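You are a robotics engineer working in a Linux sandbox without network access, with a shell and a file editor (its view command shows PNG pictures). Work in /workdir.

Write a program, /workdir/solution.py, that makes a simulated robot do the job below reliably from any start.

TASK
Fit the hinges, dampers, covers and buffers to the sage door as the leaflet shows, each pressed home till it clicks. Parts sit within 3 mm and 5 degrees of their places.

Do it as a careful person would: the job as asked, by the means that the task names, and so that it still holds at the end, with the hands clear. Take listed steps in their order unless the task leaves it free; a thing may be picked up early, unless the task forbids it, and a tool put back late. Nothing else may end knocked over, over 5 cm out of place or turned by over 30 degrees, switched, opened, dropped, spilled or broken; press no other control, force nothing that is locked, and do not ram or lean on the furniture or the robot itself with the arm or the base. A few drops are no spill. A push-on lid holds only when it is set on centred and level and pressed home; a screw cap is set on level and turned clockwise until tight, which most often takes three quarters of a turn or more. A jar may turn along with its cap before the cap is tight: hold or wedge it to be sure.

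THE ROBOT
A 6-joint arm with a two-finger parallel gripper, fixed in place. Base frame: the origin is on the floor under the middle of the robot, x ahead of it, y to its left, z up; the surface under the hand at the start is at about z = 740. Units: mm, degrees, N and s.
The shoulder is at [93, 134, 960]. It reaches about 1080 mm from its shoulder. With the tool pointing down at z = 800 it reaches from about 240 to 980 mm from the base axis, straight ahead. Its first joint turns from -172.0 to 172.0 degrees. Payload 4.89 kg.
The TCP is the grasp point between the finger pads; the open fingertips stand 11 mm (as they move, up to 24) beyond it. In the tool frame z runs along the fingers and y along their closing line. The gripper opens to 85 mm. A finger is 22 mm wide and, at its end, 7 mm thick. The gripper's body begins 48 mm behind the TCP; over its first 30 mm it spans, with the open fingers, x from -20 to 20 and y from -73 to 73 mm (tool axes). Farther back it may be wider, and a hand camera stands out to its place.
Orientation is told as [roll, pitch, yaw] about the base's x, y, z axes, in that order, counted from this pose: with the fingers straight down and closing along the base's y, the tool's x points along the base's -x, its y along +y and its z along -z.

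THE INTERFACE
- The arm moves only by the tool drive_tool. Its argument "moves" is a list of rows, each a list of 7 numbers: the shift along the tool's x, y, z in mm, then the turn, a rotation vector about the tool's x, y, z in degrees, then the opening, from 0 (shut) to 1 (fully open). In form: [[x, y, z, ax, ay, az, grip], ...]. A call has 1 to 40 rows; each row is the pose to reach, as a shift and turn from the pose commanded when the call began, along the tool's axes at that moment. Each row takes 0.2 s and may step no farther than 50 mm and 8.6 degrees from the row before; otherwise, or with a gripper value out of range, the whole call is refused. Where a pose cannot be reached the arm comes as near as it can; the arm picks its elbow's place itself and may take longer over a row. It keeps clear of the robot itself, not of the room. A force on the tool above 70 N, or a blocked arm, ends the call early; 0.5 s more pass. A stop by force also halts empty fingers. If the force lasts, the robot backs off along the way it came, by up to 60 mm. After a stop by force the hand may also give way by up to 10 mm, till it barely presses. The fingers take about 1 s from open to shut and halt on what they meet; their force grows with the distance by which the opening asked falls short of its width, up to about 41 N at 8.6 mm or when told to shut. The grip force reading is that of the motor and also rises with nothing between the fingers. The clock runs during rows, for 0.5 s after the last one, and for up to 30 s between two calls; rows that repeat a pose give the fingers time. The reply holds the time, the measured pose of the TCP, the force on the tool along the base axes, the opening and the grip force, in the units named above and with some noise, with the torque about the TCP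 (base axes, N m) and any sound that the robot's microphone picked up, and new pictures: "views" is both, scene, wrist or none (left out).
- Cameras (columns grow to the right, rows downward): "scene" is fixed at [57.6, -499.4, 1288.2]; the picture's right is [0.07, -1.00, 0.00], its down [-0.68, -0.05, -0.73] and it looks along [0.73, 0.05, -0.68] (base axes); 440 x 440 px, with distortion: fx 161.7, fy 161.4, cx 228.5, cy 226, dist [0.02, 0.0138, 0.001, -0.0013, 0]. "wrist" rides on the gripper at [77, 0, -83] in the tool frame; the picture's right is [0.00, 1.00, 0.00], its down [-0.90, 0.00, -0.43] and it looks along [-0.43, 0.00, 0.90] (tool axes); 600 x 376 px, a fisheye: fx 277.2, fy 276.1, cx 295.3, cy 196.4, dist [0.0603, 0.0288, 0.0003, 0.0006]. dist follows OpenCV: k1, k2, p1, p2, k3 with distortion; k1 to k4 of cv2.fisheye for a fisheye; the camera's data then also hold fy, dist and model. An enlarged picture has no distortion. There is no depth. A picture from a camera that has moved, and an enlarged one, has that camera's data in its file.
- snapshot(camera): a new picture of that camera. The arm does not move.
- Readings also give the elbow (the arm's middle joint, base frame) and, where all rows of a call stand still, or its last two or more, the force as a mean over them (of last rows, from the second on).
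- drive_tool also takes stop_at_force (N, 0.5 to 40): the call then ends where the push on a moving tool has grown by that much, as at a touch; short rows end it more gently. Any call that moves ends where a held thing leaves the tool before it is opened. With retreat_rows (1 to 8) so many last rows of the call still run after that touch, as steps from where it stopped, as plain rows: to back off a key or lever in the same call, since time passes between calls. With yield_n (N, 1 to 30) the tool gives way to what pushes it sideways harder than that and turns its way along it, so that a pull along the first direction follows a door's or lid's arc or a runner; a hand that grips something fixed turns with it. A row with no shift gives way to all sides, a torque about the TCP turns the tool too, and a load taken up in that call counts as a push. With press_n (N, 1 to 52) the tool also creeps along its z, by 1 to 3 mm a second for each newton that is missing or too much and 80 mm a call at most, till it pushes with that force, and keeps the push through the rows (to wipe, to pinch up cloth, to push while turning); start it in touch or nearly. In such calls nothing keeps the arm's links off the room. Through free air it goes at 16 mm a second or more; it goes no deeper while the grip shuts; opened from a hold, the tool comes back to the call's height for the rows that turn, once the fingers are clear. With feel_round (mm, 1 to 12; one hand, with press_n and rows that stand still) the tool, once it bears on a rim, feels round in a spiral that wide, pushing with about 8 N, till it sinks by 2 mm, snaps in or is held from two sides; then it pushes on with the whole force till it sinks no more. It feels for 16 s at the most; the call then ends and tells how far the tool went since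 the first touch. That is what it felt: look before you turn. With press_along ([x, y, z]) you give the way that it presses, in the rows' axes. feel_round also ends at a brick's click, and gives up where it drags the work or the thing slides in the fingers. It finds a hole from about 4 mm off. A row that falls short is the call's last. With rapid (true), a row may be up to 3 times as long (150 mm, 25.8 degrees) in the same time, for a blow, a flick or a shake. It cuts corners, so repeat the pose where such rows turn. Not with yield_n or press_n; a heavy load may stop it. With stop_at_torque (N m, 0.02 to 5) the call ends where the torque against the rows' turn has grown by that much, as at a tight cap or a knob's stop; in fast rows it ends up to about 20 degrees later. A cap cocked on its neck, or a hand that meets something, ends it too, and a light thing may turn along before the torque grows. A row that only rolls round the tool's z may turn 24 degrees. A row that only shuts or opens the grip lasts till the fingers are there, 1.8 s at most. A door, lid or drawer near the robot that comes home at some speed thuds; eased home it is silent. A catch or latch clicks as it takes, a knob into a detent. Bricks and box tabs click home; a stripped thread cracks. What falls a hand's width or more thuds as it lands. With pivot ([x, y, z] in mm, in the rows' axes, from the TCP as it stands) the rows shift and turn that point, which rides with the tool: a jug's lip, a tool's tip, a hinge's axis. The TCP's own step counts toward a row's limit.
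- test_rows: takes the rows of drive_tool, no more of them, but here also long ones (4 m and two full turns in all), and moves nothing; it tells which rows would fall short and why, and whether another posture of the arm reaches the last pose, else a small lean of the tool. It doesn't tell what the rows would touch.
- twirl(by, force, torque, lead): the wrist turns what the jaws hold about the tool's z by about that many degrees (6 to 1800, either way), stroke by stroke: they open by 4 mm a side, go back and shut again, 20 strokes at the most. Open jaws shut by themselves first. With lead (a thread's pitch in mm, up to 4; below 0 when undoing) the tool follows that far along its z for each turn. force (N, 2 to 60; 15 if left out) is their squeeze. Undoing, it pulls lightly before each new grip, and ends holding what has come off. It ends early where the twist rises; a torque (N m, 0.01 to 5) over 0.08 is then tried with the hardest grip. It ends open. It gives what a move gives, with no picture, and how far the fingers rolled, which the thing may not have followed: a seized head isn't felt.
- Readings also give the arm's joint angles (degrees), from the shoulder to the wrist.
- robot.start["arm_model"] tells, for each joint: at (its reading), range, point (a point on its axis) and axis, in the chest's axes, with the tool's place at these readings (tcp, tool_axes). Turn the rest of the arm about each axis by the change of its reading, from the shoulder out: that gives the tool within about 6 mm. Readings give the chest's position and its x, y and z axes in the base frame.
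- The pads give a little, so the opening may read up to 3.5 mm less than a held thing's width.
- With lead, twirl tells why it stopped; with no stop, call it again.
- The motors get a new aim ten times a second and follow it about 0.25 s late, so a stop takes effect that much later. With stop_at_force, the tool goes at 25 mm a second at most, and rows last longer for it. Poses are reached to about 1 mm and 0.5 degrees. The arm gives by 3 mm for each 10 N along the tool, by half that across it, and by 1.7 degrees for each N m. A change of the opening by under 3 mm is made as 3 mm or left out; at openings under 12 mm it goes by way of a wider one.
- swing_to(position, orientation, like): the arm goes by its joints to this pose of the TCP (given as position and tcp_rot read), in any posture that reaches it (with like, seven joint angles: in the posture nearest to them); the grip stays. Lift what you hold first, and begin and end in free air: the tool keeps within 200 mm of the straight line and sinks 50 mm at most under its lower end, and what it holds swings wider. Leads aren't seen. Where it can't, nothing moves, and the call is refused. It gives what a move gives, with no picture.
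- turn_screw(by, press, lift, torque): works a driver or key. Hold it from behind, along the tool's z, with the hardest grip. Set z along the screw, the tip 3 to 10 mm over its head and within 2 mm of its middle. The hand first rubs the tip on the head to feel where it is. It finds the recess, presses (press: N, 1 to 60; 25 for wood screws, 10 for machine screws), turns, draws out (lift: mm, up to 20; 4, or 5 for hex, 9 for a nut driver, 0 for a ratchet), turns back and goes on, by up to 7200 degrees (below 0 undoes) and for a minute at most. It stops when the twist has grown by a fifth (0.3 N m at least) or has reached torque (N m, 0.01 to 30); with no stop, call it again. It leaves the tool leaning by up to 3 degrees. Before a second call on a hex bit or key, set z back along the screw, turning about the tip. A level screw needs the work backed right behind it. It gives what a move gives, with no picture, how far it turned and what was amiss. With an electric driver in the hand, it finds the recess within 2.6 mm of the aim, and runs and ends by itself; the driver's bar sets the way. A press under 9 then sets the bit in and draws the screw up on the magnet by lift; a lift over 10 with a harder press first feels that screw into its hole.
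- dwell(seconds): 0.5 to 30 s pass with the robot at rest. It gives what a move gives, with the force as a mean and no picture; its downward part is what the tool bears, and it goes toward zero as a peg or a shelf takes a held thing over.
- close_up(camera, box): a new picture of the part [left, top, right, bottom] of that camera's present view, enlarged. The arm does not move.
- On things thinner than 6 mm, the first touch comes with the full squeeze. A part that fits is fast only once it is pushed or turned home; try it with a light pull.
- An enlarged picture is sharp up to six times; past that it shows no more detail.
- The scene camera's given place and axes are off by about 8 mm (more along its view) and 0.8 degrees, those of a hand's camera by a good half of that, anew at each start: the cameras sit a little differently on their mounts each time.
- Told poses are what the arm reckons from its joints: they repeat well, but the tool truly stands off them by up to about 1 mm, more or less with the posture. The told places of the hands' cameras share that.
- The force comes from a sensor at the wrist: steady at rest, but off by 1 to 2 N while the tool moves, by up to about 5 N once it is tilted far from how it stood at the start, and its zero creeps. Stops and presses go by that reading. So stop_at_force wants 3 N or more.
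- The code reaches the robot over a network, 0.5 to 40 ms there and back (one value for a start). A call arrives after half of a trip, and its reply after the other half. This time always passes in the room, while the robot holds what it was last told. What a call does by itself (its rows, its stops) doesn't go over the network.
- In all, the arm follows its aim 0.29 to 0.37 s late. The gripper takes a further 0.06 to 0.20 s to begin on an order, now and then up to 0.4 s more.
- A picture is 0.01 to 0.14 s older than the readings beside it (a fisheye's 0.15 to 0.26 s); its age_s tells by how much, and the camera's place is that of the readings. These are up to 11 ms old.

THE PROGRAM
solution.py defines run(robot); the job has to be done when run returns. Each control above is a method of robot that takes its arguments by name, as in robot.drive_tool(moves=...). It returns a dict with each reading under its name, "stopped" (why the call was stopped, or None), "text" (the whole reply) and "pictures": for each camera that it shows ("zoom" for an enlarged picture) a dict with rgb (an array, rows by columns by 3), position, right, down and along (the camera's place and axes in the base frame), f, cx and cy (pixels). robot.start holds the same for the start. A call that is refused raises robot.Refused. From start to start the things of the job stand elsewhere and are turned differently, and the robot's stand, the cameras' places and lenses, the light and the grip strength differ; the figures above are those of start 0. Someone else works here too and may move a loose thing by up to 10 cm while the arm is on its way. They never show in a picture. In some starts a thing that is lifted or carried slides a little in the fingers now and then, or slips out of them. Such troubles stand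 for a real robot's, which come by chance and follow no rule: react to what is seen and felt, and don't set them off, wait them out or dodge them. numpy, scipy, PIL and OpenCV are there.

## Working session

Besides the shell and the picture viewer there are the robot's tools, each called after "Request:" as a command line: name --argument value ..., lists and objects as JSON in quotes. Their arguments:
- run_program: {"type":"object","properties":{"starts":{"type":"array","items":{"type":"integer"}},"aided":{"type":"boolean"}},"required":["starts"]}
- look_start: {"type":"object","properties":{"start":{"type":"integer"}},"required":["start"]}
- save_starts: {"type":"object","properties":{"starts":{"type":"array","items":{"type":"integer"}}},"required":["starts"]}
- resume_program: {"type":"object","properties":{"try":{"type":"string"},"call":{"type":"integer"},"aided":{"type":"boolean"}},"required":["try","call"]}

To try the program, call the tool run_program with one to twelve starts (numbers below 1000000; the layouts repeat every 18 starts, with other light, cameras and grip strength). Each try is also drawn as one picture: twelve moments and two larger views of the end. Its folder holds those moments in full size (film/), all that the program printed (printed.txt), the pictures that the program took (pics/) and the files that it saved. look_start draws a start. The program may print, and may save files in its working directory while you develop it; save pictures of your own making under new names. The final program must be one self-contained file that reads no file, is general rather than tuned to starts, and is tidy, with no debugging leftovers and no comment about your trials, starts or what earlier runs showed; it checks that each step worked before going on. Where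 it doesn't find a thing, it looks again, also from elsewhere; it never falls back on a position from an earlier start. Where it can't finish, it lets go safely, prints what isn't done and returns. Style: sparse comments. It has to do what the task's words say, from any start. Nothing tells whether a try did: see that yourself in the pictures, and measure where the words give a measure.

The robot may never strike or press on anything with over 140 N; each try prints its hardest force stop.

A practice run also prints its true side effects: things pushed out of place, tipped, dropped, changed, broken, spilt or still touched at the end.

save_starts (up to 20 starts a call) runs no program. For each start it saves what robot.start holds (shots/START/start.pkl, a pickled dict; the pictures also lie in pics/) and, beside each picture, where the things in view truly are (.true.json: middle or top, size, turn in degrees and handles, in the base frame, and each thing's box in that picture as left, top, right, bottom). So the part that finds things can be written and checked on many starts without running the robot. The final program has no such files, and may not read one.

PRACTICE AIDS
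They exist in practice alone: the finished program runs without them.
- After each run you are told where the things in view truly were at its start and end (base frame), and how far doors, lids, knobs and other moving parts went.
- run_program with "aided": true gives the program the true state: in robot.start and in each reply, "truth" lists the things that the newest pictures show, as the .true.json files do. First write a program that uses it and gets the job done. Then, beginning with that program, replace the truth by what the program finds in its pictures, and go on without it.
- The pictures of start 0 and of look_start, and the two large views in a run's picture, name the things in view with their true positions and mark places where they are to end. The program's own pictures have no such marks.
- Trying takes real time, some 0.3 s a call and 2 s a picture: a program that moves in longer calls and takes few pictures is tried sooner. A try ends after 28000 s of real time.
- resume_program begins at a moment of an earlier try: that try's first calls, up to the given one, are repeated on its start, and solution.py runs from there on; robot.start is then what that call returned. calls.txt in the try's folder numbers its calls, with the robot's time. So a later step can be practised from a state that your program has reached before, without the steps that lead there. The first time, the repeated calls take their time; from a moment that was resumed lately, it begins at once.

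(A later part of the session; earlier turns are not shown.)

```bash
cd /workdir; cat src/e_arm.py src/f_room.py src/g_door.py src/h_kinds.py
```

```text
# ---------------------------------------------------------------- the arm

DOWN = np.diag([-1.0, 1.0, -1.0])
GRIP = pose(R=np.c_[-EY, -EX, -EZ])
OPEN = 85.0


def fingertip(width):
    """How far the fingertips stand beyond the TCP at an opening."""
    return np.sqrt(57.15 ** 2 - (width / 2 - 6) ** 2) - 33


@lru_cache(64)
def hand_balls(width):
    """The hand as rows of x, y, z and radius, in the tool's frame."""
    tip, half = fingertip(width), width / 2
    balls = [(88, 0, -98, 27), (55, 0, -115, 14), (0, 0, -115, 40), (0, 0, -150, 42), (0, 0, -195, 42)]
    balls += [(-52, y, z, 8) for y in (-7, 7) for z in (-84, -100, -114)]
    inner, outer = np.array([half + 7, tip - 44]), np.array([half + 25, tip - 49])
    root, knuckle = np.array([12.7, -77]), np.array([52 + min(half, 32) / 3, -59 - 0.55 * half])
    for s in (-1, 1):
        balls += [(x, s * (half + y), tip, 0) for x in np.linspace(-11, 11, 5) for y in (0, 6.5)]
        balls += [(x, s * (half + y), tip - back, 0) for x in (-11, 11) for y in (0, 6.5) for back in (5, 10)]
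        balls += [(x, s * (half + 13.5), tip - 6, 0) for x in (-7.5, 7.5)]
        balls += [(x, s * (half + 7), tip - back, 6.5) for x in (-4.5, 4.5) for back in (17, 30)]
        for a, b, share, x in ((inner, root, 0, 7), (inner, root, 0.35, 12), (inner, root, 0.7, 13),
                               (outer, knuckle, 0, 7), (outer, knuckle, 0.35, 7), (outer, knuckle, 0.7, 7),
                               (outer, knuckle, 1, 7)):
            y, z = a + share * (b - a)
            balls += [(-x, s * y, z, 7), (x, s * y, z, 7)]
        balls.append((0, s * 20, -76, 20))
    return np.array([(x, y, z, r and r + 1.5) for x, y, z, r in balls])


def finger_shape(width):
    """What of the hand can hide things from its camera."""
    tip, half = fingertip(width), width / 2
    parts = [box(-38, 38, -42, 42, -85, -62, gap=99)]
    for s in (-1, 1):
        parts.append(box(-20, 20, *sorted((0, s * (half + 34))), -85, tip - 56 - (OPEN - width) / 12, gap=99))
        for x, y0, y1, z0, z1 in ((11, 0, 7.5, -38, 0), (9, 7, 14, -38, -6), (15, 2, 34, -75, -36)):
            a, b = sorted((s * (half + y0), s * (half + y1)))
            parts.append(box(-x, x, a, b, tip + z0, tip + z1, gap=99))
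    return Shape(parts)


class Kinematics:
    """Joint angles and tool poses of the arm, with its elbow up."""

    def __init__(self, start):
        model = start["arm_model"]
        used = [0, 1, 3, 4, 5, 6]
        points, axes = np.array(model["point"])[used], np.array(model["axis"])[used]
        self.low, self.high = np.array(model["range"], float)[used].T
        self.base = np.array(start["chest position"]) + points[0]
        across = unit(axes[1])
        planar = points - np.outer(points @ across, across)
        self.upper, self.fore = norm(planar[2] - planar[1]), norm(planar[3] - planar[2])
        self.offset = (points[4] - points[0]) @ across
        self.link = abs((points[5] - points[4]) @ unit(axes[4]))
        self.length = (model["tcp"] - points[4]) @ unit(axes[5])

    def forward(self, q):
        """The tool's pose, and balls round the wrist and the forearm."""
        a = np.radians(q)
        out = np.array([np.cos(a[0]), np.sin(a[0]), 0])
        across = np.array([-out[1], out[0], 0])
        elbow = self.base + self.upper * (np.sin(a[1]) * out + np.cos(a[1]) * EZ)
        wrist = elbow + self.fore * (np.sin(a[1] + a[2]) * out + np.cos(a[1] + a[2]) * EZ)
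        c, s = np.cos(a[3] - a[1] - a[2]), np.sin(a[3] - a[1] - a[2])
        link = c * out + s * EZ
        z = np.sin(a[4]) * (s * out - c * EZ) + np.cos(a[4]) * across
        x = -np.cos(a[5]) * link - np.sin(a[5]) * np.cross(z, link)
        corner = wrist + self.offset * across
        hub = corner + self.link * link
        balls = np.c_[[hub - 15 * z, corner - 15 * link, wrist, 0.7 * wrist + 0.3 * elbow], [52, 52, 58, 45]]
        return pose(hub + self.length * z, np.c_[x, np.cross(z, x), z]), balls

    def inverse(self, T, side=1):
        """The joint angles for a pose, with the wrist bent to one side, or None if out of reach."""
        z = T[:3, 2]
        hub = T[:3, 3] - self.length * z - self.base
        far = np.hypot(hub[0], hub[1])
        if far < self.offset + 20:
            return None
        q0 = np.arctan2(hub[1], hub[0]) - np.arcsin(self.offset / far)
        out = np.array([np.cos(q0), np.sin(q0), 0])
        across = np.array([-out[1], out[0], 0])
        link = side * np.cross(z, across)
        bend = norm(link)
        link = unit(link)
        wrist = hub - self.link * link
        c = ((wrist @ out) ** 2 + wrist[2] ** 2 - self.upper ** 2 - self.fore ** 2) / (2 * self.upper * self.fore)
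        if abs(c) > 1:
            return None
        q2 = np.arccos(c)
        q1 = np.arctan2(wrist @ out, wrist[2]) - np.arctan2(self.fore * np.sin(q2), self.upper + self.fore * c)
        q = np.degrees([q0, q1, q2, q1 + q2 + np.arctan2(link[2], link @ out), np.arctan2(side * bend, z @ across),
                        np.arctan2(-T[:3, 0] @ np.cross(z, link), -T[:3, 0] @ link)])
        q[3] = (q[3] + 76) % 360 - 76
        return q

    def solve(self, T, side=1, spare=1.0):
        """As inverse, but None also near a joint's limit, a stretched elbow or a straight wrist."""
        q = self.inverse(T, side)
        margin = spare * np.array([3, 3, 14, 3, 3, 2])
        if q is None or np.any(q < self.low + margin) or np.any(q > self.high - np.minimum(margin, 4)):
            return None
        return q if abs(np.sin(np.radians(q[4]))) > 0.25 * spare else None


class Arm:
    """The robot's moves and pictures, in base-frame poses."""

    def __init__(self, robot):
        self.robot = robot
        self.kin = Kinematics(robot.start)
        self.take(robot.start)
        self.aim, self.opening = self.tool, min(self.width, OPEN)
        self.lens = View(robot.start["pictures"]["wrist"])
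        self.mount = inv(self.tool) @ self.lens.told
        self.fix = np.eye(4)
        self.clicks = 0

    def take(self, reply):
        self.reply = reply
        self.tool = pose(reply["position"], Rotation.from_euler("xyz", reply["tcp_rot"], degrees=True).as_matrix() @ DOWN)
        self.joints = np.delete(np.array(reply["joint angles"], float), 2)
        self.side = 1 if self.joints[4] > 0 else -1
        self.width = reply["gripper_width"]
        self.force = np.array(reply.get("mean force", reply["force"]), float)
        self.stopped = reply["stopped"]

    @property
    def eye(self):
        """The hand camera's pose in the tool's frame."""
        return self.mount @ self.fix

    def drive(self, poses, opening=None, **options):
        if opening is not None:
            self.opening = float(np.clip(opening, 0, OPEN))
        back = inv(self.aim)
        rows = [[*map(float, twist(back @ T)), self.opening / OPEN] for T in poses]
        self.take(self.robot.drive_tool(moves=rows, **options))
        # rows count from the commanded pose, round which the measured one scatters a little
        miss = twist(inv(poses[-1]) @ self.tool)
        if "press_n" in options and not self.stopped:
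            self.aim = shift(0, 0, self.tool[2, 3] - poses[-1][2, 3]) @ poses[-1]
        else:
            self.aim = poses[-1] @ nudge(0.25 * miss) if not self.stopped and norm(miss) < 1.5 else self.tool
        self.clicks += any(word in self.reply["text"].partition("heard:")[2] for word in ("snap", "click"))
        return not self.stopped

    def line(self, goal, step=40.0, start=None):
        """Poses along the straight way to goal."""
        start = self.aim if start is None else start
        way = twist(inv(start) @ goal)
        n = int(max(1, np.ceil(norm(way[:3]) / step), np.ceil(norm(way[3:]) / 7.5)))
        return [start @ nudge(way * k / n) for k in range(1, n + 1)]

    def follow(self, poses, opening=None, settle=1, **options):
        """Drives through any number of poses. False if something stopped the arm."""
        poses = list(poses) + [poses[-1]] * settle
        while poses:
            n = 1
            while n < min(len(poses), 40) and norm(twist(inv(self.tool) @ poses[n])[3:]) < 150:
                n += 1
            if not self.drive(poses[:n], opening, **options):
                return False
            poses = poses[n:]
        return True

    def picture(self, points, margin=10):
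        """An enlarged picture of the hand camera that holds these points."""
        uv = self.lens.pixels(apply(inv(self.tool @ self.eye), points))
        low, high = uv.min(0) - margin, uv.max(0) + margin
        half = np.minimum(np.maximum((high - low) / 2, 48), (self.lens.size - 2) / 2)
        middle = np.clip((low + high) / 2, half, self.lens.size - half)
        reply = self.robot.close_up(camera="wrist", box=[int(v) for v in np.r_[middle - half, middle + half]])
        self.last = reply
        view = View(reply["pictures"]["zoom"], self.fix)
        view.tool = view.told @ inv(self.mount)
        view.hand = (finger_shape(self.width), inv(self.eye))
        return view


# ---------------------------------------------------------------- getting about

class Trouble(Exception):
    """A step that didn't work."""


class Lacking(Trouble):
    """A part that can't be found or gripped."""


class Thing:
    """A shape at its place in the room, with its sides counted wider by doubt. A part of the job has a kind."""

    def __init__(self, shape, at, kind=None, doubt=1.2):
        self.shape, self.kind, self.doubt = shape, kind, doubt
        self.twins = kind.twins if kind else []  # turns that it may yet be mistaken by
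        self.fitted = False
        self.move(at)

    def move(self, at):
        prisms = self.shape.prisms
        self.pose = at
        self.middle, self.corners = apply(at, self.shape.middle), apply(at, self.shape.corners)
        self.radius = np.linalg.norm(self.corners - self.middle, axis=1).max() + self.doubt
        self.normals = np.vstack([p.normals for p in prisms]) @ at[:3, :3].T
        self.offsets = (np.concatenate([p.offsets for p in prisms]) + self.normals @ at[:3, 3]
                        + self.doubt * np.hypot(*self.normals[:, :2].T))
        self.starts = np.cumsum([0] + [len(p.offsets) for p in prisms[:-1]])

    def distances(self, points):
        return np.maximum.reduceat(self.normals @ points.T - self.offsets[:, None], self.starts).min(0)


class Room:
    """What the arm has to keep clear of, and ways round it."""

    def __init__(self, arm):
        self.arm = arm
        self.table = TABLE
        self.things = []
        self.held, self.hold = None, None  # the part in the fingers, and its pose in the tool's frame
        self.leads = []  # where to look for parts that are lost from sight

    def add(self, *args, **kw):
        self.things.append(Thing(*args, **kw))
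        return self.things[-1]

    def lose(self, part):
        self.things.remove(part)
        self.leads.append(np.r_[part.middle[:2], self.ground(part.middle) + 8])

    def parts(self, kind):
        return [t for t in self.things if t.kind is kind]

    def balls(self, *widths):
        """The hand at some openings, with what it holds."""
        balls = [hand_balls(w) for w in set(widths)]
        if self.held:
            balls.append(np.c_[apply(self.hold, self.held.shape.corners), np.zeros(len(self.held.corners))])
        return np.vstack(balls)

    def distances(self, points, without=(), reach=90):
        """How far each point is from the table, or from the nearest thing within reach."""
        gap = points[:, 2] - self.table
        for thing in self.things:
            if thing not in without:
                near = np.linalg.norm(points - thing.middle, axis=1) < thing.radius + reach
                if near.any():
                    gap[near] = np.minimum(gap[near], thing.distances(points[near]))
        return gap

    def ground(self, point):
        """The height of the table, the jig, the door or the hinge rest at a point."""
        tops = [apply(t.pose, p.corners)[:, 2].max() for t in self.things if t.shape in (JIG, REST) for p in t.shape.prisms]
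        probes = np.array([(*point[:2], z - 0.5) for z in tops + [self.table]])
        return probes[self.distances(probes, [t for t in self.things if t.kind]) < 0, 2].max() + 0.5

    def lies_flat(self, part):
        bottom = part.corners[:, 2].min()
        return (part.kind is not HINGES and abs(bottom - self.ground(part.middle)) < 1.5
                and any(angle(part.pose[2, :3], (rest @ same)[2, :3]) < 6 for rest in part.kind.rests for same in part.kind.turns))

    def clearance(self, q, balls, without=()):
        """The least gap of the arm at joint angles q, with these balls on its tool."""
        T, links = self.arm.kin.forward(q)
        points = np.vstack([apply(T, balls[:, :3]), links[:, :3]])
        return float((self.distances(points, without) - np.r_[balls[:, 3], links[:, 3] + 5]).min())

    def arc(self, qa, qb, pace):
        """Joint angles evenly between two postures, each within a row of the last."""
        kin = self.arm.kin
        probes = [kin.forward(qa + (qb - qa) * k / 6)[0] for k in range(7)]
        steps = np.array([twist(inv(a) @ b) for a, b in zip(probes, probes[1:])])
        longest = max(np.linalg.norm(steps[:, :3], axis=1).max() / 44, np.linalg.norm(steps[:, 3:], axis=1).max() / 7.6)
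        n = int(max(1, np.ceil(6 * longest / pace)))
        return [qa + (qb - qa) * k / n for k in range(1, n + 1)]

    def raised(self, T, z, side):
        """The posture for T lifted to z, drawn in as far as the reach asks."""
        kin = self.arm.kin
        inward = unit((kin.base - T[:3, 3]) * [1, 1, 0])
        for pull in (0, 10, 25, 50, 90):
            q = kin.solve(pose(inward * pull + EZ * max(0, z - T[2, 3])) @ T, side, 0.5)
            if q is not None:
                return q
        return None

    def route(self, goal, balls, margin=14):
        """The postures to pass on the lowest free way from here to goal."""
        arm, kin = self.arm, self.arm.kin
        first, last = kin.inverse(arm.tool, arm.side), kin.inverse(goal, arm.side)
        if last is None:
            return None
        if first is None:
            first = arm.joints
        ends = [self.clearance(q, balls) for q in (first, last)]
        low = min(arm.tool[2, 3], goal[2, 3])
        for rise in (0, 20, 40, 65, 95, 130, 180, 240, 320):
            a, b = (first, last) if not rise else (self.raised(T, low + rise, arm.side) for T in (arm.tool, goal))
            if a is None or b is None:
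                continue
            legs = [(first, a, min(margin, ends[0]) - 2), (a, b, margin if rise else min(margin, *ends) - 0.5),
                    (b, last, min(margin, ends[1]) - 2)]
            if all(self.clearance(q, balls) >= need for qa, qb, need in legs if np.abs(qa - qb).max() > 0.05
                   for q in self.arc(qa, qb, 0.45)):
                return [first, a, b, last]
        return None

    def travel(self, goal, opening=None):
        """Goes to goal through free air."""
        arm = self.arm
        stops = self.route(goal, self.balls(arm.width, arm.width if opening is None else opening))
        if stops is None:
            raise Trouble("no free way for the arm")
        pace = 1.0 if self.held else 2.0
        poses = []
        for qa, qb in zip(stops, stops[1:]):
            if np.abs(qa - qb).max() > 0.05:
                poses += poses[-1:] + [arm.kin.forward(q)[0] for q in self.arc(qa, qb, pace)]
        if not arm.follow(poses[:-1] + [goal], opening, settle=2, rapid=not self.held):
            raise Trouble("the arm was stopped on its way")
        if norm(arm.tool[:3, 3] - goal[:3, 3]) > 5:
            raise Trouble("the arm fell short")

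    def viewpoint(self, target, distance, azimuth, elevation, above=12):
        """The tool's pose in which its camera looks along azimuth, down at target."""
        R = spin(EZ * azimuth) @ spin(EY * (elevation - above - 64.5)) @ DOWN
        ray = spin(EZ * azimuth) @ spin(EY * elevation) @ EX
        return pose(np.asarray(target) - distance * ray - R @ self.arm.eye[:3, 3], R)

    def look_at(self, target, distance, azimuths, elevations, above=12, cost=None):
        """Goes to the best free viewpoint, if there is one. Earlier elevations are preferred, and little turning."""
        arm, options = self.arm, []
        balls = hand_balls(OPEN)
        for rank, elevation in enumerate(elevations):
            for azimuth in azimuths:
                T = self.viewpoint(target, distance, azimuth, elevation, above)
                q = arm.kin.solve(T, arm.side)
                if q is not None and self.clearance(q, balls) > 25:
                    options.append((60 * rank + 0.2 * np.abs(q - arm.joints).max() + (cost(azimuth) if cost else 0), T))
        for _, T in sorted(options, key=lambda option: option[0])[:4]:
            if self.route(T, balls):
                self.travel(T, OPEN)
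                return True
        return False


# ---------------------------------------------------------------- the door

def ring(centre, radius, n=12):
    a = np.arange(n) * 2 * np.pi / n
    return np.asarray(centre) + radius * np.c_[np.cos(a), np.sin(a), np.zeros(n)]


def hues(rgb, blur=1.2):
    """Warmth, greenness and lightness of each pixel."""
    r, g, b = np.log(cv2.GaussianBlur(rgb.astype(np.float32), (0, 0), blur) + 8).transpose(2, 0, 1)
    return np.dstack([r - b, g - (r + b) / 2, (r + g + b) / 3])


def table_hue(view):
    """The table's colour in a picture, as the measure for the camera's colour cast."""
    h = hues(view.rgb).reshape(-1, 3)
    h = h[h[:, 2] > 4.2]
    return np.median(h[h[:, 0] > np.percentile(h[:, 0], 90) - 0.15], axis=0)


def door_blob(view, x0, x1, y0, y1, step):
    """The largest sage patch at the door's height: its outline, and the holes in it."""
    rgb, seen = view.plan(shift(0, 0, TABLE + DOOR_HEIGHT), x0, x1, y0, y1, step)
    warm, green, light = (hues(rgb) - table_hue(view)).transpose(2, 0, 1)
    sage = (-0.55 < warm) & (warm < -0.17) & (green > 0.05) & (light > -0.8) & seen
    mask = cv2.morphologyEx(sage.astype(np.uint8), cv2.MORPH_OPEN, np.ones((3, 3)))
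    outlines = cv2.findContours(mask, cv2.RETR_EXTERNAL, cv2.CHAIN_APPROX_NONE)[0]
    outlines = [o for o in outlines if 15000 < cv2.contourArea(o) * step ** 2 < 130000]
    return max(outlines, key=cv2.contourArea)[:, 0] * step + np.float32([x0, y0]) if outlines else None


def door_pose(view, near):
    """The door's pose from a picture that shows all of it."""
    outline = door_blob(view, near[0] - 400, near[0] + 400, near[1] - 400, near[1] + 400, 2)
    if outline is None:
        return None, near
    (x, y), (long, short), yaw = cv2.minAreaRect(outline.astype(np.float32))
    if long < short:
        long, short, yaw = short, long, yaw + 90
    if abs(long - 360) > 45 or abs(short - 220) > 45:
        return None, np.array([x, y])
    best = []
    for guess in (flat(x, y, TABLE + DOOR_HEIGHT, yaw + flip) for flip in (0, 180)):
        def place(d):
            return [inv(view.pose) @ guess @ flat(*d)]
        d, _ = align([(view, DOOR, [view.hand])], place, [10, 10, 10, 3], [10, 6, 4, 2.5, 1.5])
        fitted = guess @ flat(*d)
        _, share = align([(view, DOOR_HOLES, [view.hand])], lambda e: [inv(view.pose) @ fitted @ nudge(e)], [2, 2, 2, 0.5, 0.5, 0.5], [3, 1.5])
        best.append((share, fitted))
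    share, fitted = max(best, key=lambda b: b[0])
    return (fitted if share > 0.5 else None), np.array([x, y])


def find_door(arm, room):
    """Finds the door, first roughly from the scene camera, then from above."""
    outline = door_blob(View(arm.robot.start["pictures"]["scene"]), -300, 1100, -1100, 1100, 5)
    leads = [] if outline is None else [np.array(cv2.minAreaRect(outline.astype(np.float32))[0])]
    leads += [680 * np.array([np.cos(a), np.sin(a)]) for a in np.radians([0, 40, -40, 80, -80])]
    for near in leads:
        for _ in range(3):
            if not room.look_at([*near, TABLE + DOOR_HEIGHT], 400, [heading(near)], [80, 70, 60], 10):
                break
            view = arm.picture(ring([*near, TABLE + DOOR_HEIGHT], 290))
            door, seen = door_pose(view, near)
            if door is not None:
                return door, view
            if norm(seen - near) < 20:
                break
            near = seen
    raise Trouble("the door was not found")


def feel_door(arm, room, door):
    """The door's pose, with its height taken by a touch of the shut fingers."""
    spot = door @ shift(0, 80, fingertip(0)) @ GRIP
    room.travel(spot @ shift(0, 0, -25), 0)
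    if arm.follow(arm.line(spot @ shift(0, 0, 15), 3), stop_at_force=4):
        raise Trouble("the door was not felt")
    rise = arm.tool[2, 3] - spot[2, 3]
    arm.follow(arm.line(arm.tool @ shift(0, 0, -25)), settle=0)
    return shift(0, 0, rise) @ door


def calibrate(arm, room, door, first):
    """Finds how the hand camera truly sits, from the door's holes seen from several sides."""
    views = [first]
    ahead = heading(door[:3, 1])
    left, right = (apply(door, [*b, 0]) for b in BORES)
    for spot, azimuth, elevation in ((right, -85, 50), (right, 0, 78), (left, 0, 48), (left, 85, 50)):
        if room.look_at(spot, 190, [ahead + azimuth * k for k in (1, 0.8, 0.6)], [elevation, 60, 70],
                        cost=lambda a: abs(a - ahead - azimuth)):
            views.append(arm.picture(ring(spot, 42)))
    jobs = [(v, DOOR, [v.hand]) for v in views]

    def place(x):
        return [inv(v.tool @ nudge(play) @ arm.mount @ nudge(x[:6])) @ door @ flat(*x[6:10])
                for v, play in zip(views, x[10:].reshape(-1, 6))]

    spread = [6, 6, 8, 0.7, 0.7, 0.7, 8, 8, 0.05, 1] + [0.15, 0.15, 0.15, 0.03, 0.03, 0.03] * len(views)
    x, share = align(jobs, place, spread, [12, 9, 6, 4, 2.5, 1.5, 1, 0.8])
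    if share < 0.3 or len(views) < 4:
        raise Trouble("the door's holes were not made out")
    arm.fix = nudge(x[:6])
    return door @ flat(*x[6:10])


# ---------------------------------------------------------------- the kinds of parts

class Jaw:
    """Two opposite faces to hold a part by.

    size is a face's half extent across and along the fingers, depth how far past its middle the tips go.
    """

    def __init__(self, middle, width, size, depth, axes=np.eye(4)):
        self.frame = shift(*middle) @ axes @ GRIP
        self.width, self.depth = width, depth
        self.face = apply(self.frame, [(x, 0, z) for x in np.linspace(-size[0], size[0], 11)
                                       for z in np.linspace(-size[1], size[1], 11)])


class Kind:
    """A kind of part.

    downs are the ways it may lie, as the direction in its own frame that points down, the handiest first.
    turns leave it as it is; twins leave it looking much the same. It is fitted with its first jaw, at one
    of the pitches, to a seat in the frame of its hole or hinge, and pressed home at spot. hold is the least
    share of a face that the pads must cover, slant how steep the jaws' closing line may be.
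    """

    def __init__(self, name, shape, light, downs, jaws, spot, seat=(0, 0, 0), usual=1, turns=(0,), twins=(), hold=0.35,
                 slant=0.45, pitches=(0, 10, -10, 20, -20)):
        self.name, self.shape, self.light, self.jaws, self.spot, self.pitches = name, shape, light, jaws, spot, pitches
        self.seat, self.usual, self.hold, self.slant = shift(*seat), usual, hold, slant
        self.turns = [turn(EZ, a) for a in turns]
        self.twins = [turn(EZ, a) for a in twins]
        self.rests = [resting(shape, down) for down in downs]


def resting(shape, down):
    """The pose of a shape that lies over the origin of a level plane."""
    T = turn(unit(np.cross(down, -EZ) + 1e-6 * EX), angle(down, -EZ))
    x, y, _ = apply(T, shape.middle)
    return shift(-x, -y, -apply(T, shape.corners)[:, 2].min()) @ T


CROSS = turn(EZ, 90)
HINGES = Kind("hinge", HINGE, (-0.9, 0.9),
              [(0, 0.3, -0.954), -EZ, (0, -0.35, -0.94), (0.3, 0.2, -0.93), (-0.3, 0.2, -0.93),
               (0, -0.77, -0.64), (0, -0.56, 0.83), EZ, (0.68, 0, 0.73), (-0.68, 0, 0.73), (0.97, 0.26, 0), (-0.97, 0.26, 0)],
              [Jaw((0, y, 15), 17.8, (11, 7), 6) for y in (28, 46, 64)]
              + [Jaw((x, -11, 1), 20, (4, 1), 4, CROSS) for x in (-23, 23)], (0, -12, 2), usual=5, slant=0.6)
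CUP_COVERS = Kind("cup cover", CUP_COVER, (-2.5, -0.3), [-EZ, -EY, EY, EZ],
                  [Jaw((0, 0, 0.5), 67.6, (11, 4), 2.8), Jaw((0, 0, 0.5), 22.6, (11, 4), 2.8, CROSS)],
                  (0, -1, 4.5), (0, -13.2, 3.5), twins=(180,))
DAMPERS = Kind("damper", DAMPER, (-1.1, 0.3), [-EZ, EY, EX, -EX, EZ],
               [Jaw((0, 0, 2.6), 23.4, (12, 10), 6.6), Jaw((0, -4, 7.5), 37.8, (3, 3), 5, CROSS),
                Jaw((0, 0, 2.6), 20.9, (12, 11), 9, turn(EY, 90))],
               (0, 0, 13.1), (0, 28.35, 22), twins=(180,))
ARM_COVERS = Kind("arm cover", ARM_COVER, (-2.5, -0.3), [-EZ, EX, EY, EZ],
                  [Jaw((0, 0, -2.2), 23.4, (12, 5.7), 3.8), Jaw((0, 0, -2.2), 27.8, (11, 5.7), 3.8, CROSS)],
                  (0, 0, 3.5), (0, 60.45, 22), turns=(0, 180), twins=(90,))
BUFFERS = Kind("buffer", BUFFER, (-0.8, 0.9), [EX, EZ],
               [Jaw((0, 0, 3.1), 12.3, (0, 3), 4), Jaw((0, 0, -3.8), 4.7, (0, 2.2), 3)],
               (0, 0, 9.2), usual=2, hold=0.7, slant=0.1, turns=range(0, 360, 10), pitches=(0, 80, -80))
COVERS = (CUP_COVERS, ARM_COVERS)
KINDS = [HINGES, CUP_COVERS, DAMPERS, ARM_COVERS, BUFFERS]
```

```bash
cd /workdir; cat src/i_sight.py src/j_plan.py
```

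```text
# ---------------------------------------------------------------- finding things

# how far a pose may be off: on the level, in height, in tilt and in heading
LYING, LEANING, SEATED, LOOSE = (4, 0.2, 0.1, 8), (5, 6, 9, 8), (1.5, 0.05, 0.05, 0.8), (2, 1, 2, 3)
CLOSING = (3, 2, 1.5, 1, 0.7)
UPRIGHT, TILTS = [np.eye(4)], [turn(axis, a) for axis in (EX, EY) for a in (-25, 25)]
# the ways a part may lie: the usual way up or not, level or not, how tilted, and the score that ends the search
STANCES = [(True, True, UPRIGHT, 0.92), (False, True, UPRIGHT, 0.9), (True, False, UPRIGHT, 0.85),
           (False, False, UPRIGHT, 0.8), (True, False, TILTS, 0.8), (False, False, TILTS, 0.8)]
Spot = namedtuple("Spot", "patch uv point area radius light levels whole")


class Sight:
    """Finds the things on the table in pictures."""

    def __init__(self, arm, room, door, hue):
        self.arm, self.room, self.door, self.hue = arm, room, door, hue

    def scale(self, view):
        """Pixels to the millimetre in the middle of a picture."""
        return view.f[0] / norm(view.onto(view.centre, self.room.table)[0] - view.pose[:3, 3])

    def screens(self, view, spot, without=()):
        near = [t for t in self.room.things if t not in without and t.distances(spot[None])[0] < 60]
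        held = [(self.room.held.shape, inv(self.arm.eye) @ self.room.hold)] if self.room.held else []
        return [view.hand] + held + [(t.shape, inv(view.pose) @ t.pose) for t in near]

    def fit(self, views, shape, guess, spread, reaches, without=()):
        """The pose near guess in which a shape fits the pictures, and the share of its edges that do."""
        middle = apply(guess, shape.middle)

        def moved(x):
            return shift(*middle) @ nudge(x) @ shift(*-middle) @ guess

        jobs = [(view, shape, self.screens(view, middle, without)) for view in views]
        x, share = align(jobs, lambda x: [inv(view.pose) @ moved(x) for view in views], np.array(spread)[[0, 0, 1, 2, 2, 3]], reaches)
        return moved(x), share

    def refit(self, view, part):
        """Corrects the pose of a loose part from a new picture. False if it isn't there."""
        spread = LYING if self.room.lies_flat(part) else LEANING
        guesses = [part.pose] + [part.pose @ twin for twin in part.twins if abs(part.pose[2, 2]) > 0.9]
        fits = [self.fit([view], part.shape, guess, spread, CLOSING, [part]) for guess in guesses]
        # a seam can pass for an outline, so of two that fit the one that covers more wins
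        scores = [share * view.silhouette(part.shape, inv(view.pose) @ T).sum() for T, share in fits]
        best = np.argmax([1.03 * scores[0]] + scores[1:])
        T, share = fits[best]
        if share > 0.5:
            part.move(T)
            part.twins = [] if best else part.twins
        return share > 0.5

    def locate(self, view, mark):
        """Corrects the pose of a hole or a fitted hinge from a close picture."""
        slid = search(view, view.edge_map(3), mark.shape, [mark.pose], 6, 0.5)[0]
        T, share = max((self.fit([view], mark.shape, guess, SEATED, reaches, [mark])
                        for guess, reaches in ((mark.pose, CLOSING), (slid, (1, 0.7, 0.7)))), key=lambda f: f[1])
        if share > 0.4:
            mark.move(T)

    def back_to_front(self, view, T):
        """True if the skirt of a cup cover, held up at T, is open on the wrong side."""
        near = np.sign(apply(inv(T), view.pose[:3, 3])[1])
        heights = np.arange(2, -8, -0.1)

        def lower_edge(x):
            uv = view.project(apply(T, [(x, 10.5 * near, z) for z in heights])).astype(np.float32)
            light = cv2.remap(view.tones(1.0)[..., 0], uv[None, :, 0], uv[None, :, 1], cv2.INTER_LINEAR)[0]
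            return heights[np.argmax(light[6:] - light[:-6]) + 3]

        # on the open side, the ends of the skirt hang down as two legs
        legs = [lower_edge(28 * side) - lower_edge(32.8 * side) for side in (-1, 1)]
        return max(legs) < 1 if near > 0 else min(legs) > 1.5

    def grey(self, view):
        """The pixels that are neither table, wood nor door, nor belong to a known thing."""
        tones = hues(view.rgb, 1.0) - self.hue
        warm, green, light = tones.transpose(2, 0, 1)
        small = np.clip(cv2.resize(warm, (100, 100), interpolation=cv2.INTER_AREA) * 200 + 128, 0, 255)
        window = min(61, int(self.scale(view) * 90 * 100 / view.size[0]) | 1)
        around = (cv2.resize(cv2.medianBlur(small.astype(np.uint8), window), warm.shape[::-1]) - 128.0) / 200
        back = inv(view.pose)
        on_door = view.silhouette(SLAB, back @ self.door, 3)
        mask = (warm < -0.11) & np.where(on_door, (green < 0.04) | (light < -0.7), (warm < around - 0.07) | (warm < -0.2))
        mask &= ~view.silhouette(*view.hand, 6) & ~view.silhouette(SCREWS, back @ self.door, 2)
        for thing in self.room.things:
            if thing.shape not in (JIG, REST):
                mask &= ~view.silhouette(thing.shape, back @ thing.pose, 5)
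        return cv2.morphologyEx(mask.astype(np.uint8), cv2.MORPH_OPEN, np.ones((3, 3))), tones

    def spots(self, view):
        """The unexplained grey patches of a part's size, largest first."""
        mask, tones = self.grey(view)
        eye = view.pose[:3, 3]
        join = int(7 * self.scale(view)) | 1
        count, labels = cv2.connectedComponents(cv2.morphologyEx(mask, cv2.MORPH_CLOSE, np.ones((join, join))))
        bench = (tones[..., 0] > -0.12) | view.silhouette(SLAB, inv(view.pose) @ self.door)
        hand = view.silhouette(*view.hand, 8)
        found = []
        for label in range(1, count):
            patch = (labels == label) & (mask > 0)
            uv = np.argwhere(patch)[:, ::-1]
            if len(uv) < 20 or view.rays(uv.mean(0))[0, 2] > -0.4:
                continue
            middle = (uv.min(0) + uv.max(0)) / 2
            levels = [z for z in self.room.table + np.array([40, 46, 12, 9, 0])
                      if any(abs(self.room.ground(p) - z) < 1 for p in ring(view.onto(middle, z + 6)[0], 5, 4))]
            point = view.onto(middle, max(levels, default=self.room.table) + 8)[0]
            pixel = norm(point - eye) / view.f[0] * (view.rays(middle)[0] @ view.pose[:3, 2]) ** 1.5
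            area, radius = len(uv) * pixel ** 2, np.linalg.norm(uv - middle, axis=1).max() * pixel
            rim = (cv2.dilate(patch.astype(np.uint8), np.ones((11, 11))) > 0) & (labels != label)
            if 40 < area < 6500 and radius < 120 and bench[rim].mean() > 0.55 and norm(point[:2]) < 1200:
                found.append(Spot(patch, middle, point, area, radius, np.median(tones[patch][:, 2]),
                                  levels or [self.room.table], view.inside(uv, 2).all() and not hand[patch].any()))
        return sorted(found, key=lambda spot: -spot.area)

    def guesses(self, view, edge_map, spot, kind, usual, tilts):
        """The likeliest poses of a part at a spot, for each way that it may lie."""
        size = norm(np.ptp(kind.shape.corners, axis=0)) / 2
        if not kind.light[0] < spot.light < kind.light[1] or not 0.4 * size < spot.radius < 4 * size:
            return
        reach = max((0.3 if usual else 0.55) * size, spot.radius - 0.5 * size, 0.9 * size - spot.radius)
        for rest, tilt, z in product(kind.rests[:kind.usual] if usual else kind.rests[kind.usual:], tilts, spot.levels):
            rest = resting(kind.shape, -(tilt @ rest)[2, :3])
            z += 5 * (kind is HINGES)
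            x, y, _ = view.onto(spot.uv, z + apply(rest, kind.shape.middle)[2])[0]
            poses = [flat(x, y, z, yaw) @ rest for yaw in range(0, 360, 10)]
            yield from search(view, edge_map, kind.shape, poses, reach, max(1.5, reach / 9))[:3]

    def identify(self, views, spot, kinds):
        """The kind and the pose of the part that makes a spot in the last of some pictures, or None."""
        view = views[-1]
        edge_map = view.edge_map(max(2, round(1.3 * self.scale(view))))
        mask, tones = self.grey(view)
        # the sides of a black part take on the colour of the wood round them
        mask = (mask > 0) | (tones[..., 2] < -1)

        def judge(kind, guess, level):
            size = norm(np.ptp(kind.shape.corners, axis=0)) / 2
            T, share = self.fit(views, kind.shape, guess, LYING if level and kind is not HINGES else LEANING,
                                [1 + size / 14, 1 + size / 20, 2, 1.5, 1, 1])
            covered = view.silhouette(kind.shape, inv(view.pose) @ T)
            filled = mask[covered].mean() / (0.55 if kind is HINGES else 0.8) if covered.any() else 0
            score = share * min(1, filled) * (0.6 + 0.4 * covered[spot.patch].mean()) + 0.06 * level
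            if kind in COVERS and score > 0.5:
                score += max(0, np.mean([relief(v, kind.shape, T) for v in views]) - 0.1)
            return score, kind, T

        best = (0.55, None, None)
        for usual, level, tilts, enough in STANCES:
            for kind in kinds:
                if usual and level or len(self.room.parts(kind)) < 2:
                    found = [judge(kind, T, level) for T in self.guesses(view, edge_map, spot, kind, usual, tilts)]
                    best = max([best] + found, key=lambda f: f[0])
            if best[0] > enough - 0.2 * (best[1] is HINGES):
                break
        _, kind, T = best
        if kind in COVERS:
            middle = shift(*kind.shape.middle)
            flips = [T @ middle @ turn(axis, 180) @ inv(middle) for axis in (EX, EY, EZ)]
            best = max([best] + [judge(kind, F, level) for F in flips for level in (True, False)], key=lambda f: f[0])
        self.score = best[0]
        return best[1:] if kind else None

    def fixture(self, view, shape, guesses, reach, without=()):
        """The best fit of a large thing that stands on the table."""
        found = search(view, view.edge_map(4), shape, guesses, reach, 6)[:4]
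        return max((self.fit([view], shape, T, [8, 0.2, 0.1, 4], [8, 5, 3, 2], without) for T in found), key=lambda f: f[1])

    def wood(self, view):
        """The area and the middle of the largest patch of wood beside the jig."""
        warm, green, _ = (hues(view.rgb, 2.0) - self.hue).transpose(2, 0, 1)
        mask = (warm > -0.06) & (green > 0.025) & ~view.silhouette(JIG, inv(view.pose) @ self.door, 5)
        mask = cv2.morphologyEx((mask & ~view.silhouette(*view.hand, 6)).astype(np.uint8), cv2.MORPH_OPEN, np.ones((9, 9)))
        count, _, stats, middles = cv2.connectedComponentsWithStats(mask)
        patches = [(stats[i, 4], view.onto(middles[i], self.room.table + 12)[0]) for i in range(1, count)]
        return max([p for p in patches if norm(p[1][:2]) < 1200], key=lambda p: p[0], default=(0, None))


# ---------------------------------------------------------------- choosing grips

# grip is the tool's pose in the part's frame; goal is where the part is then taken, to "fit", "turn" or "free" it
Plan = namedtuple("Plan", "cost grip width opening goal purpose")
GAP = 0.6
RELEASE = 9


class Planner:
    """Finds grips that serve both to pick a part up and to put it down."""

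    def __init__(self, arm, room):
        self.arm, self.room = arm, room
        self.failed = []  # poses of the tool at picks that came to nothing

    def setbacks(self, T):
        return 25 * sum(norm(twist(inv(T) @ F)) < 12 for F in self.failed)

    def depth(self, T, widths, most, part):
        """How far the tool can go on from T, up to most, with the fingertips clear of all but the part."""
        tips = np.vstack([hand_balls(w)[hand_balls(w)[:, 3] == 0, :3] for w in widths])
        while most > -3:
            lack = GAP - self.room.distances(apply(T, tips) + most * T[:3, 2], [part], 3).min()
            if lack <= 0:
                return most
            most -= np.ceil(4 * lack) / 4
        return -np.inf

    def astride(self, T, width, most, part):
        """How far the tool can go on from T, up to most, before the hand meets the part itself."""
        balls = hand_balls(width)
        for depth in np.arange(most, -3, -0.75):
            if (part.distances(apply(T, balls[:, :3]) + depth * T[:3, 2]) >= np.maximum(balls[:, 3] - 3.5, 0)).all():
                return depth
        return -np.inf

    def leeway(self, T, widths, part):
        """The least gap of the hand and the wrist at T; below zero if there is no way down to T."""
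        balls = np.vstack([hand_balls(w) for w in widths])
        for rise in (40, 22, 10, 0):
            q = self.arm.kin.solve(shift(0, 0, rise) @ T, self.arm.side)
            if q is None or self.room.clearance(q, balls, [part]) < GAP - 0.01:
                return -1
        return self.room.clearance(q, balls[balls[:, 3] > 0], [part])

    def candidates(self, kind, start, fitting):
        """Grips, as yet at no depth, that point down on a part lying at start. The plainest come first."""
        found = []
        offsets = (0, 4.5, -4.5) if fitting and kind is not BUFFERS else (0, 4.5, -4.5, 9, -9)
        for (rank, jaw), same in product(enumerate(kind.jaws[:1] if fitting else kind.jaws), kind.turns):
            frame = start @ same @ jaw.frame
            if abs(frame[2, 1]) > kind.slant:
                continue
            for pitch, flip in product(kind.pitches if fitting else range(-180, 180, 10), (0, 180)):
                lean = angle((frame @ turn(EY, pitch))[:3, 2], -EZ)
                for offset in offsets if lean < 85 else ():
                    cost = 25 * rank + 0.5 * lean + abs(pitch) * fitting + flip / 12 + abs(offset)
                    found.append((cost, jaw, same, pitch, flip, offset))
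        return sorted(found, key=lambda c: c[0])

    def landing(self, part, goals, jaw, grip, covered, depth, hold):
        """The best of the goals for a grip, with its cost and the depth that it allows, or None."""
        widths, options, best = (jaw.width, jaw.width + RELEASE), [], None
        for goal in goals:
            end = goal @ grip
            q = self.arm.kin.solve(end, self.arm.side)
            if q is not None:
                options.append((0.3 * angle(end[:3, 2], -EZ) + 20 * abs(np.cos(np.radians(q[4]))), goal, end))
        for cost, goal, end in sorted(options, key=lambda option: option[0]):
            if best and cost + 60 * np.mean(covered > depth) > best[0] - 3:
                break
            both = self.depth(end, widths, depth, part)
            if np.mean(covered <= both) > hold:
                spare = self.leeway(end @ shift(0, 0, both), widths, part)
                cost += 60 * np.mean(covered > both) + 2 * max(0, 8 - spare)
                if spare >= 0 and (not best or cost < best[0]):
                    best = cost, both, goal
        return best

    def plan(self, part, goals, fitting, slight=False):
        """The best plan that takes a part to one of the goals, or None. A slight grip has less of it under the pads."""
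        kind, best, landings = part.kind, None, {}
        hold = kind.hold * (0.4 if slight else 1)
        goals = np.array([goal @ same for goal in goals for same in kind.turns])
        for cost, jaw, same, pitch, flip, offset in self.candidates(kind, part.pose, fitting):
            if best and cost + min(l[0] for l in landings.values() if l) >= best.cost + 10:
                break
            grip = jaw.frame @ turn(EY, pitch) @ turn(EZ, flip) @ shift(offset, 0, -fingertip(jaw.width))
            T = part.pose @ same @ grip
            ends = goals @ grip
            usable = (ends[:, 2, 2] < -0.1) & (np.abs(ends[:, 2, 1]) < (0.35 if kind is HINGES else 0.05))
            # the depth from which each point of the face lies under the pads
            face = apply(inv(grip), jaw.face)
            covered = np.where(np.abs(face[:, 0]) < 11, face[:, 2] - fingertip(jaw.width) + 1, np.inf)
            if np.mean(covered <= jaw.depth) <= hold or not usable.any() or self.arm.kin.solve(T, self.arm.side) is None:
                continue
            for slack in (20, 9):
                widths = (jaw.width, min(jaw.width + slack / 2, OPEN - 1), min(jaw.width + slack, OPEN - 1))
                depth = self.depth(T, widths, self.astride(T, jaw.width + 3.8, jaw.depth, part), part)
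                way = (jaw, pitch, flip, offset, depth)
                if np.mean(covered <= depth) <= hold or not landings.get(way, True):
                    continue
                leeway = self.leeway(T @ shift(0, 0, depth), widths, part)
                if leeway < 0:
                    continue
                if way not in landings:
                    landings[way] = self.landing(part, goals[usable], jaw, grip, covered, depth, hold)
                if landings[way]:
                    more, both, goal = landings[way]
                    cost += more + 10 * (slack < 20) + 2 * max(0, 6 - leeway)
                    cost += self.setbacks(T)
                    if not best or cost < best.cost - 1:
                        best = Plan(cost, same @ grip @ shift(0, 0, both), jaw.width, widths[2], goal @ inv(same),
                                    "fit" if fitting else "turn")
                break
        return best

    def pinches(self, part, square):
        """Grips across a part's middle that don't heed its faces, with their widths and least depths, the squarest first."""
        points, found = apply(part.pose, part.shape.table[:, :3]), []
        lines = np.array([(part.pose @ same @ jaw.frame)[:3, 1] for jaw in part.kind.jaws for same in part.kind.turns])
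        leans = [np.eye(3)] + [spin(lean * spin(EZ * way) @ EX) for lean in (12, 24, 36) for way in range(0, 360, 45)]
        for lean, yaw, offset in product(leans, range(0, 360, 10), (0, 4.5, -4.5, 8.5, -8.5)):
            T = pose(part.middle, square @ lean @ spin(EZ * yaw) @ DOWN) @ shift(offset, 0, 0)
            x, y, z = apply(inv(T), points).T
            across, down = y[(np.abs(x) < 11) & (z < 3)], z[np.abs(x) < 11]
            width = np.ptp(across) + 2 * part.shape.table[:, 13].max()
            askew = np.degrees(np.arccos(min(1, np.abs(lines @ T[:3, 1]).max())))
            if askew < 60 and width < OPEN - 9:
                T = T @ shift(0, (across.min() + across.max()) / 2, -fingertip(width))
                found.append((askew + 0.5 * angle(T[:3, 2], -EZ) + 1.5 * abs(offset) + self.setbacks(T),
                              width, down.min() + part.kind.hold * np.ptp(down), T))
        return sorted(found, key=lambda pinch: pinch[0])

    def rescue(self, part, stage):
        """A plan that gets a part out of an awkward place to a free one, however it comes to lie there."""
        best = None
        for (cost, width, least, T), slack in product(self.pinches(part, stage[:3, :3]), (14, 7)):
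            if best and cost > best.cost:
                break
            widths = (0.8 * width, width, min(width + slack, OPEN - 1))
            depth = self.depth(T, widths, self.astride(T, widths[2], 4, part), part)
            cost += 6 * (4 - depth) + 10 * (slack < 14)
            if depth < least or best and cost >= best.cost or self.leeway(T @ shift(0, 0, depth), widths, part) < 0:
                continue
            T = T @ shift(0, 0, depth)
            bottom = np.vstack([part.corners, apply(T, hand_balls(width)[:, :3])])[:, 2].min()
            for yaw in (0, 40, -40, 90, -90, 180):
                carry = flat(*stage[:3, 3] + EZ, yaw) @ shift(*-part.middle[:2], -bottom)
                if self.leeway(carry @ T, [width + RELEASE], part) >= 0:
                    best = Plan(cost, inv(part.pose) @ T, width, widths[2], carry @ part.pose, "free")
                    break
        return best
```

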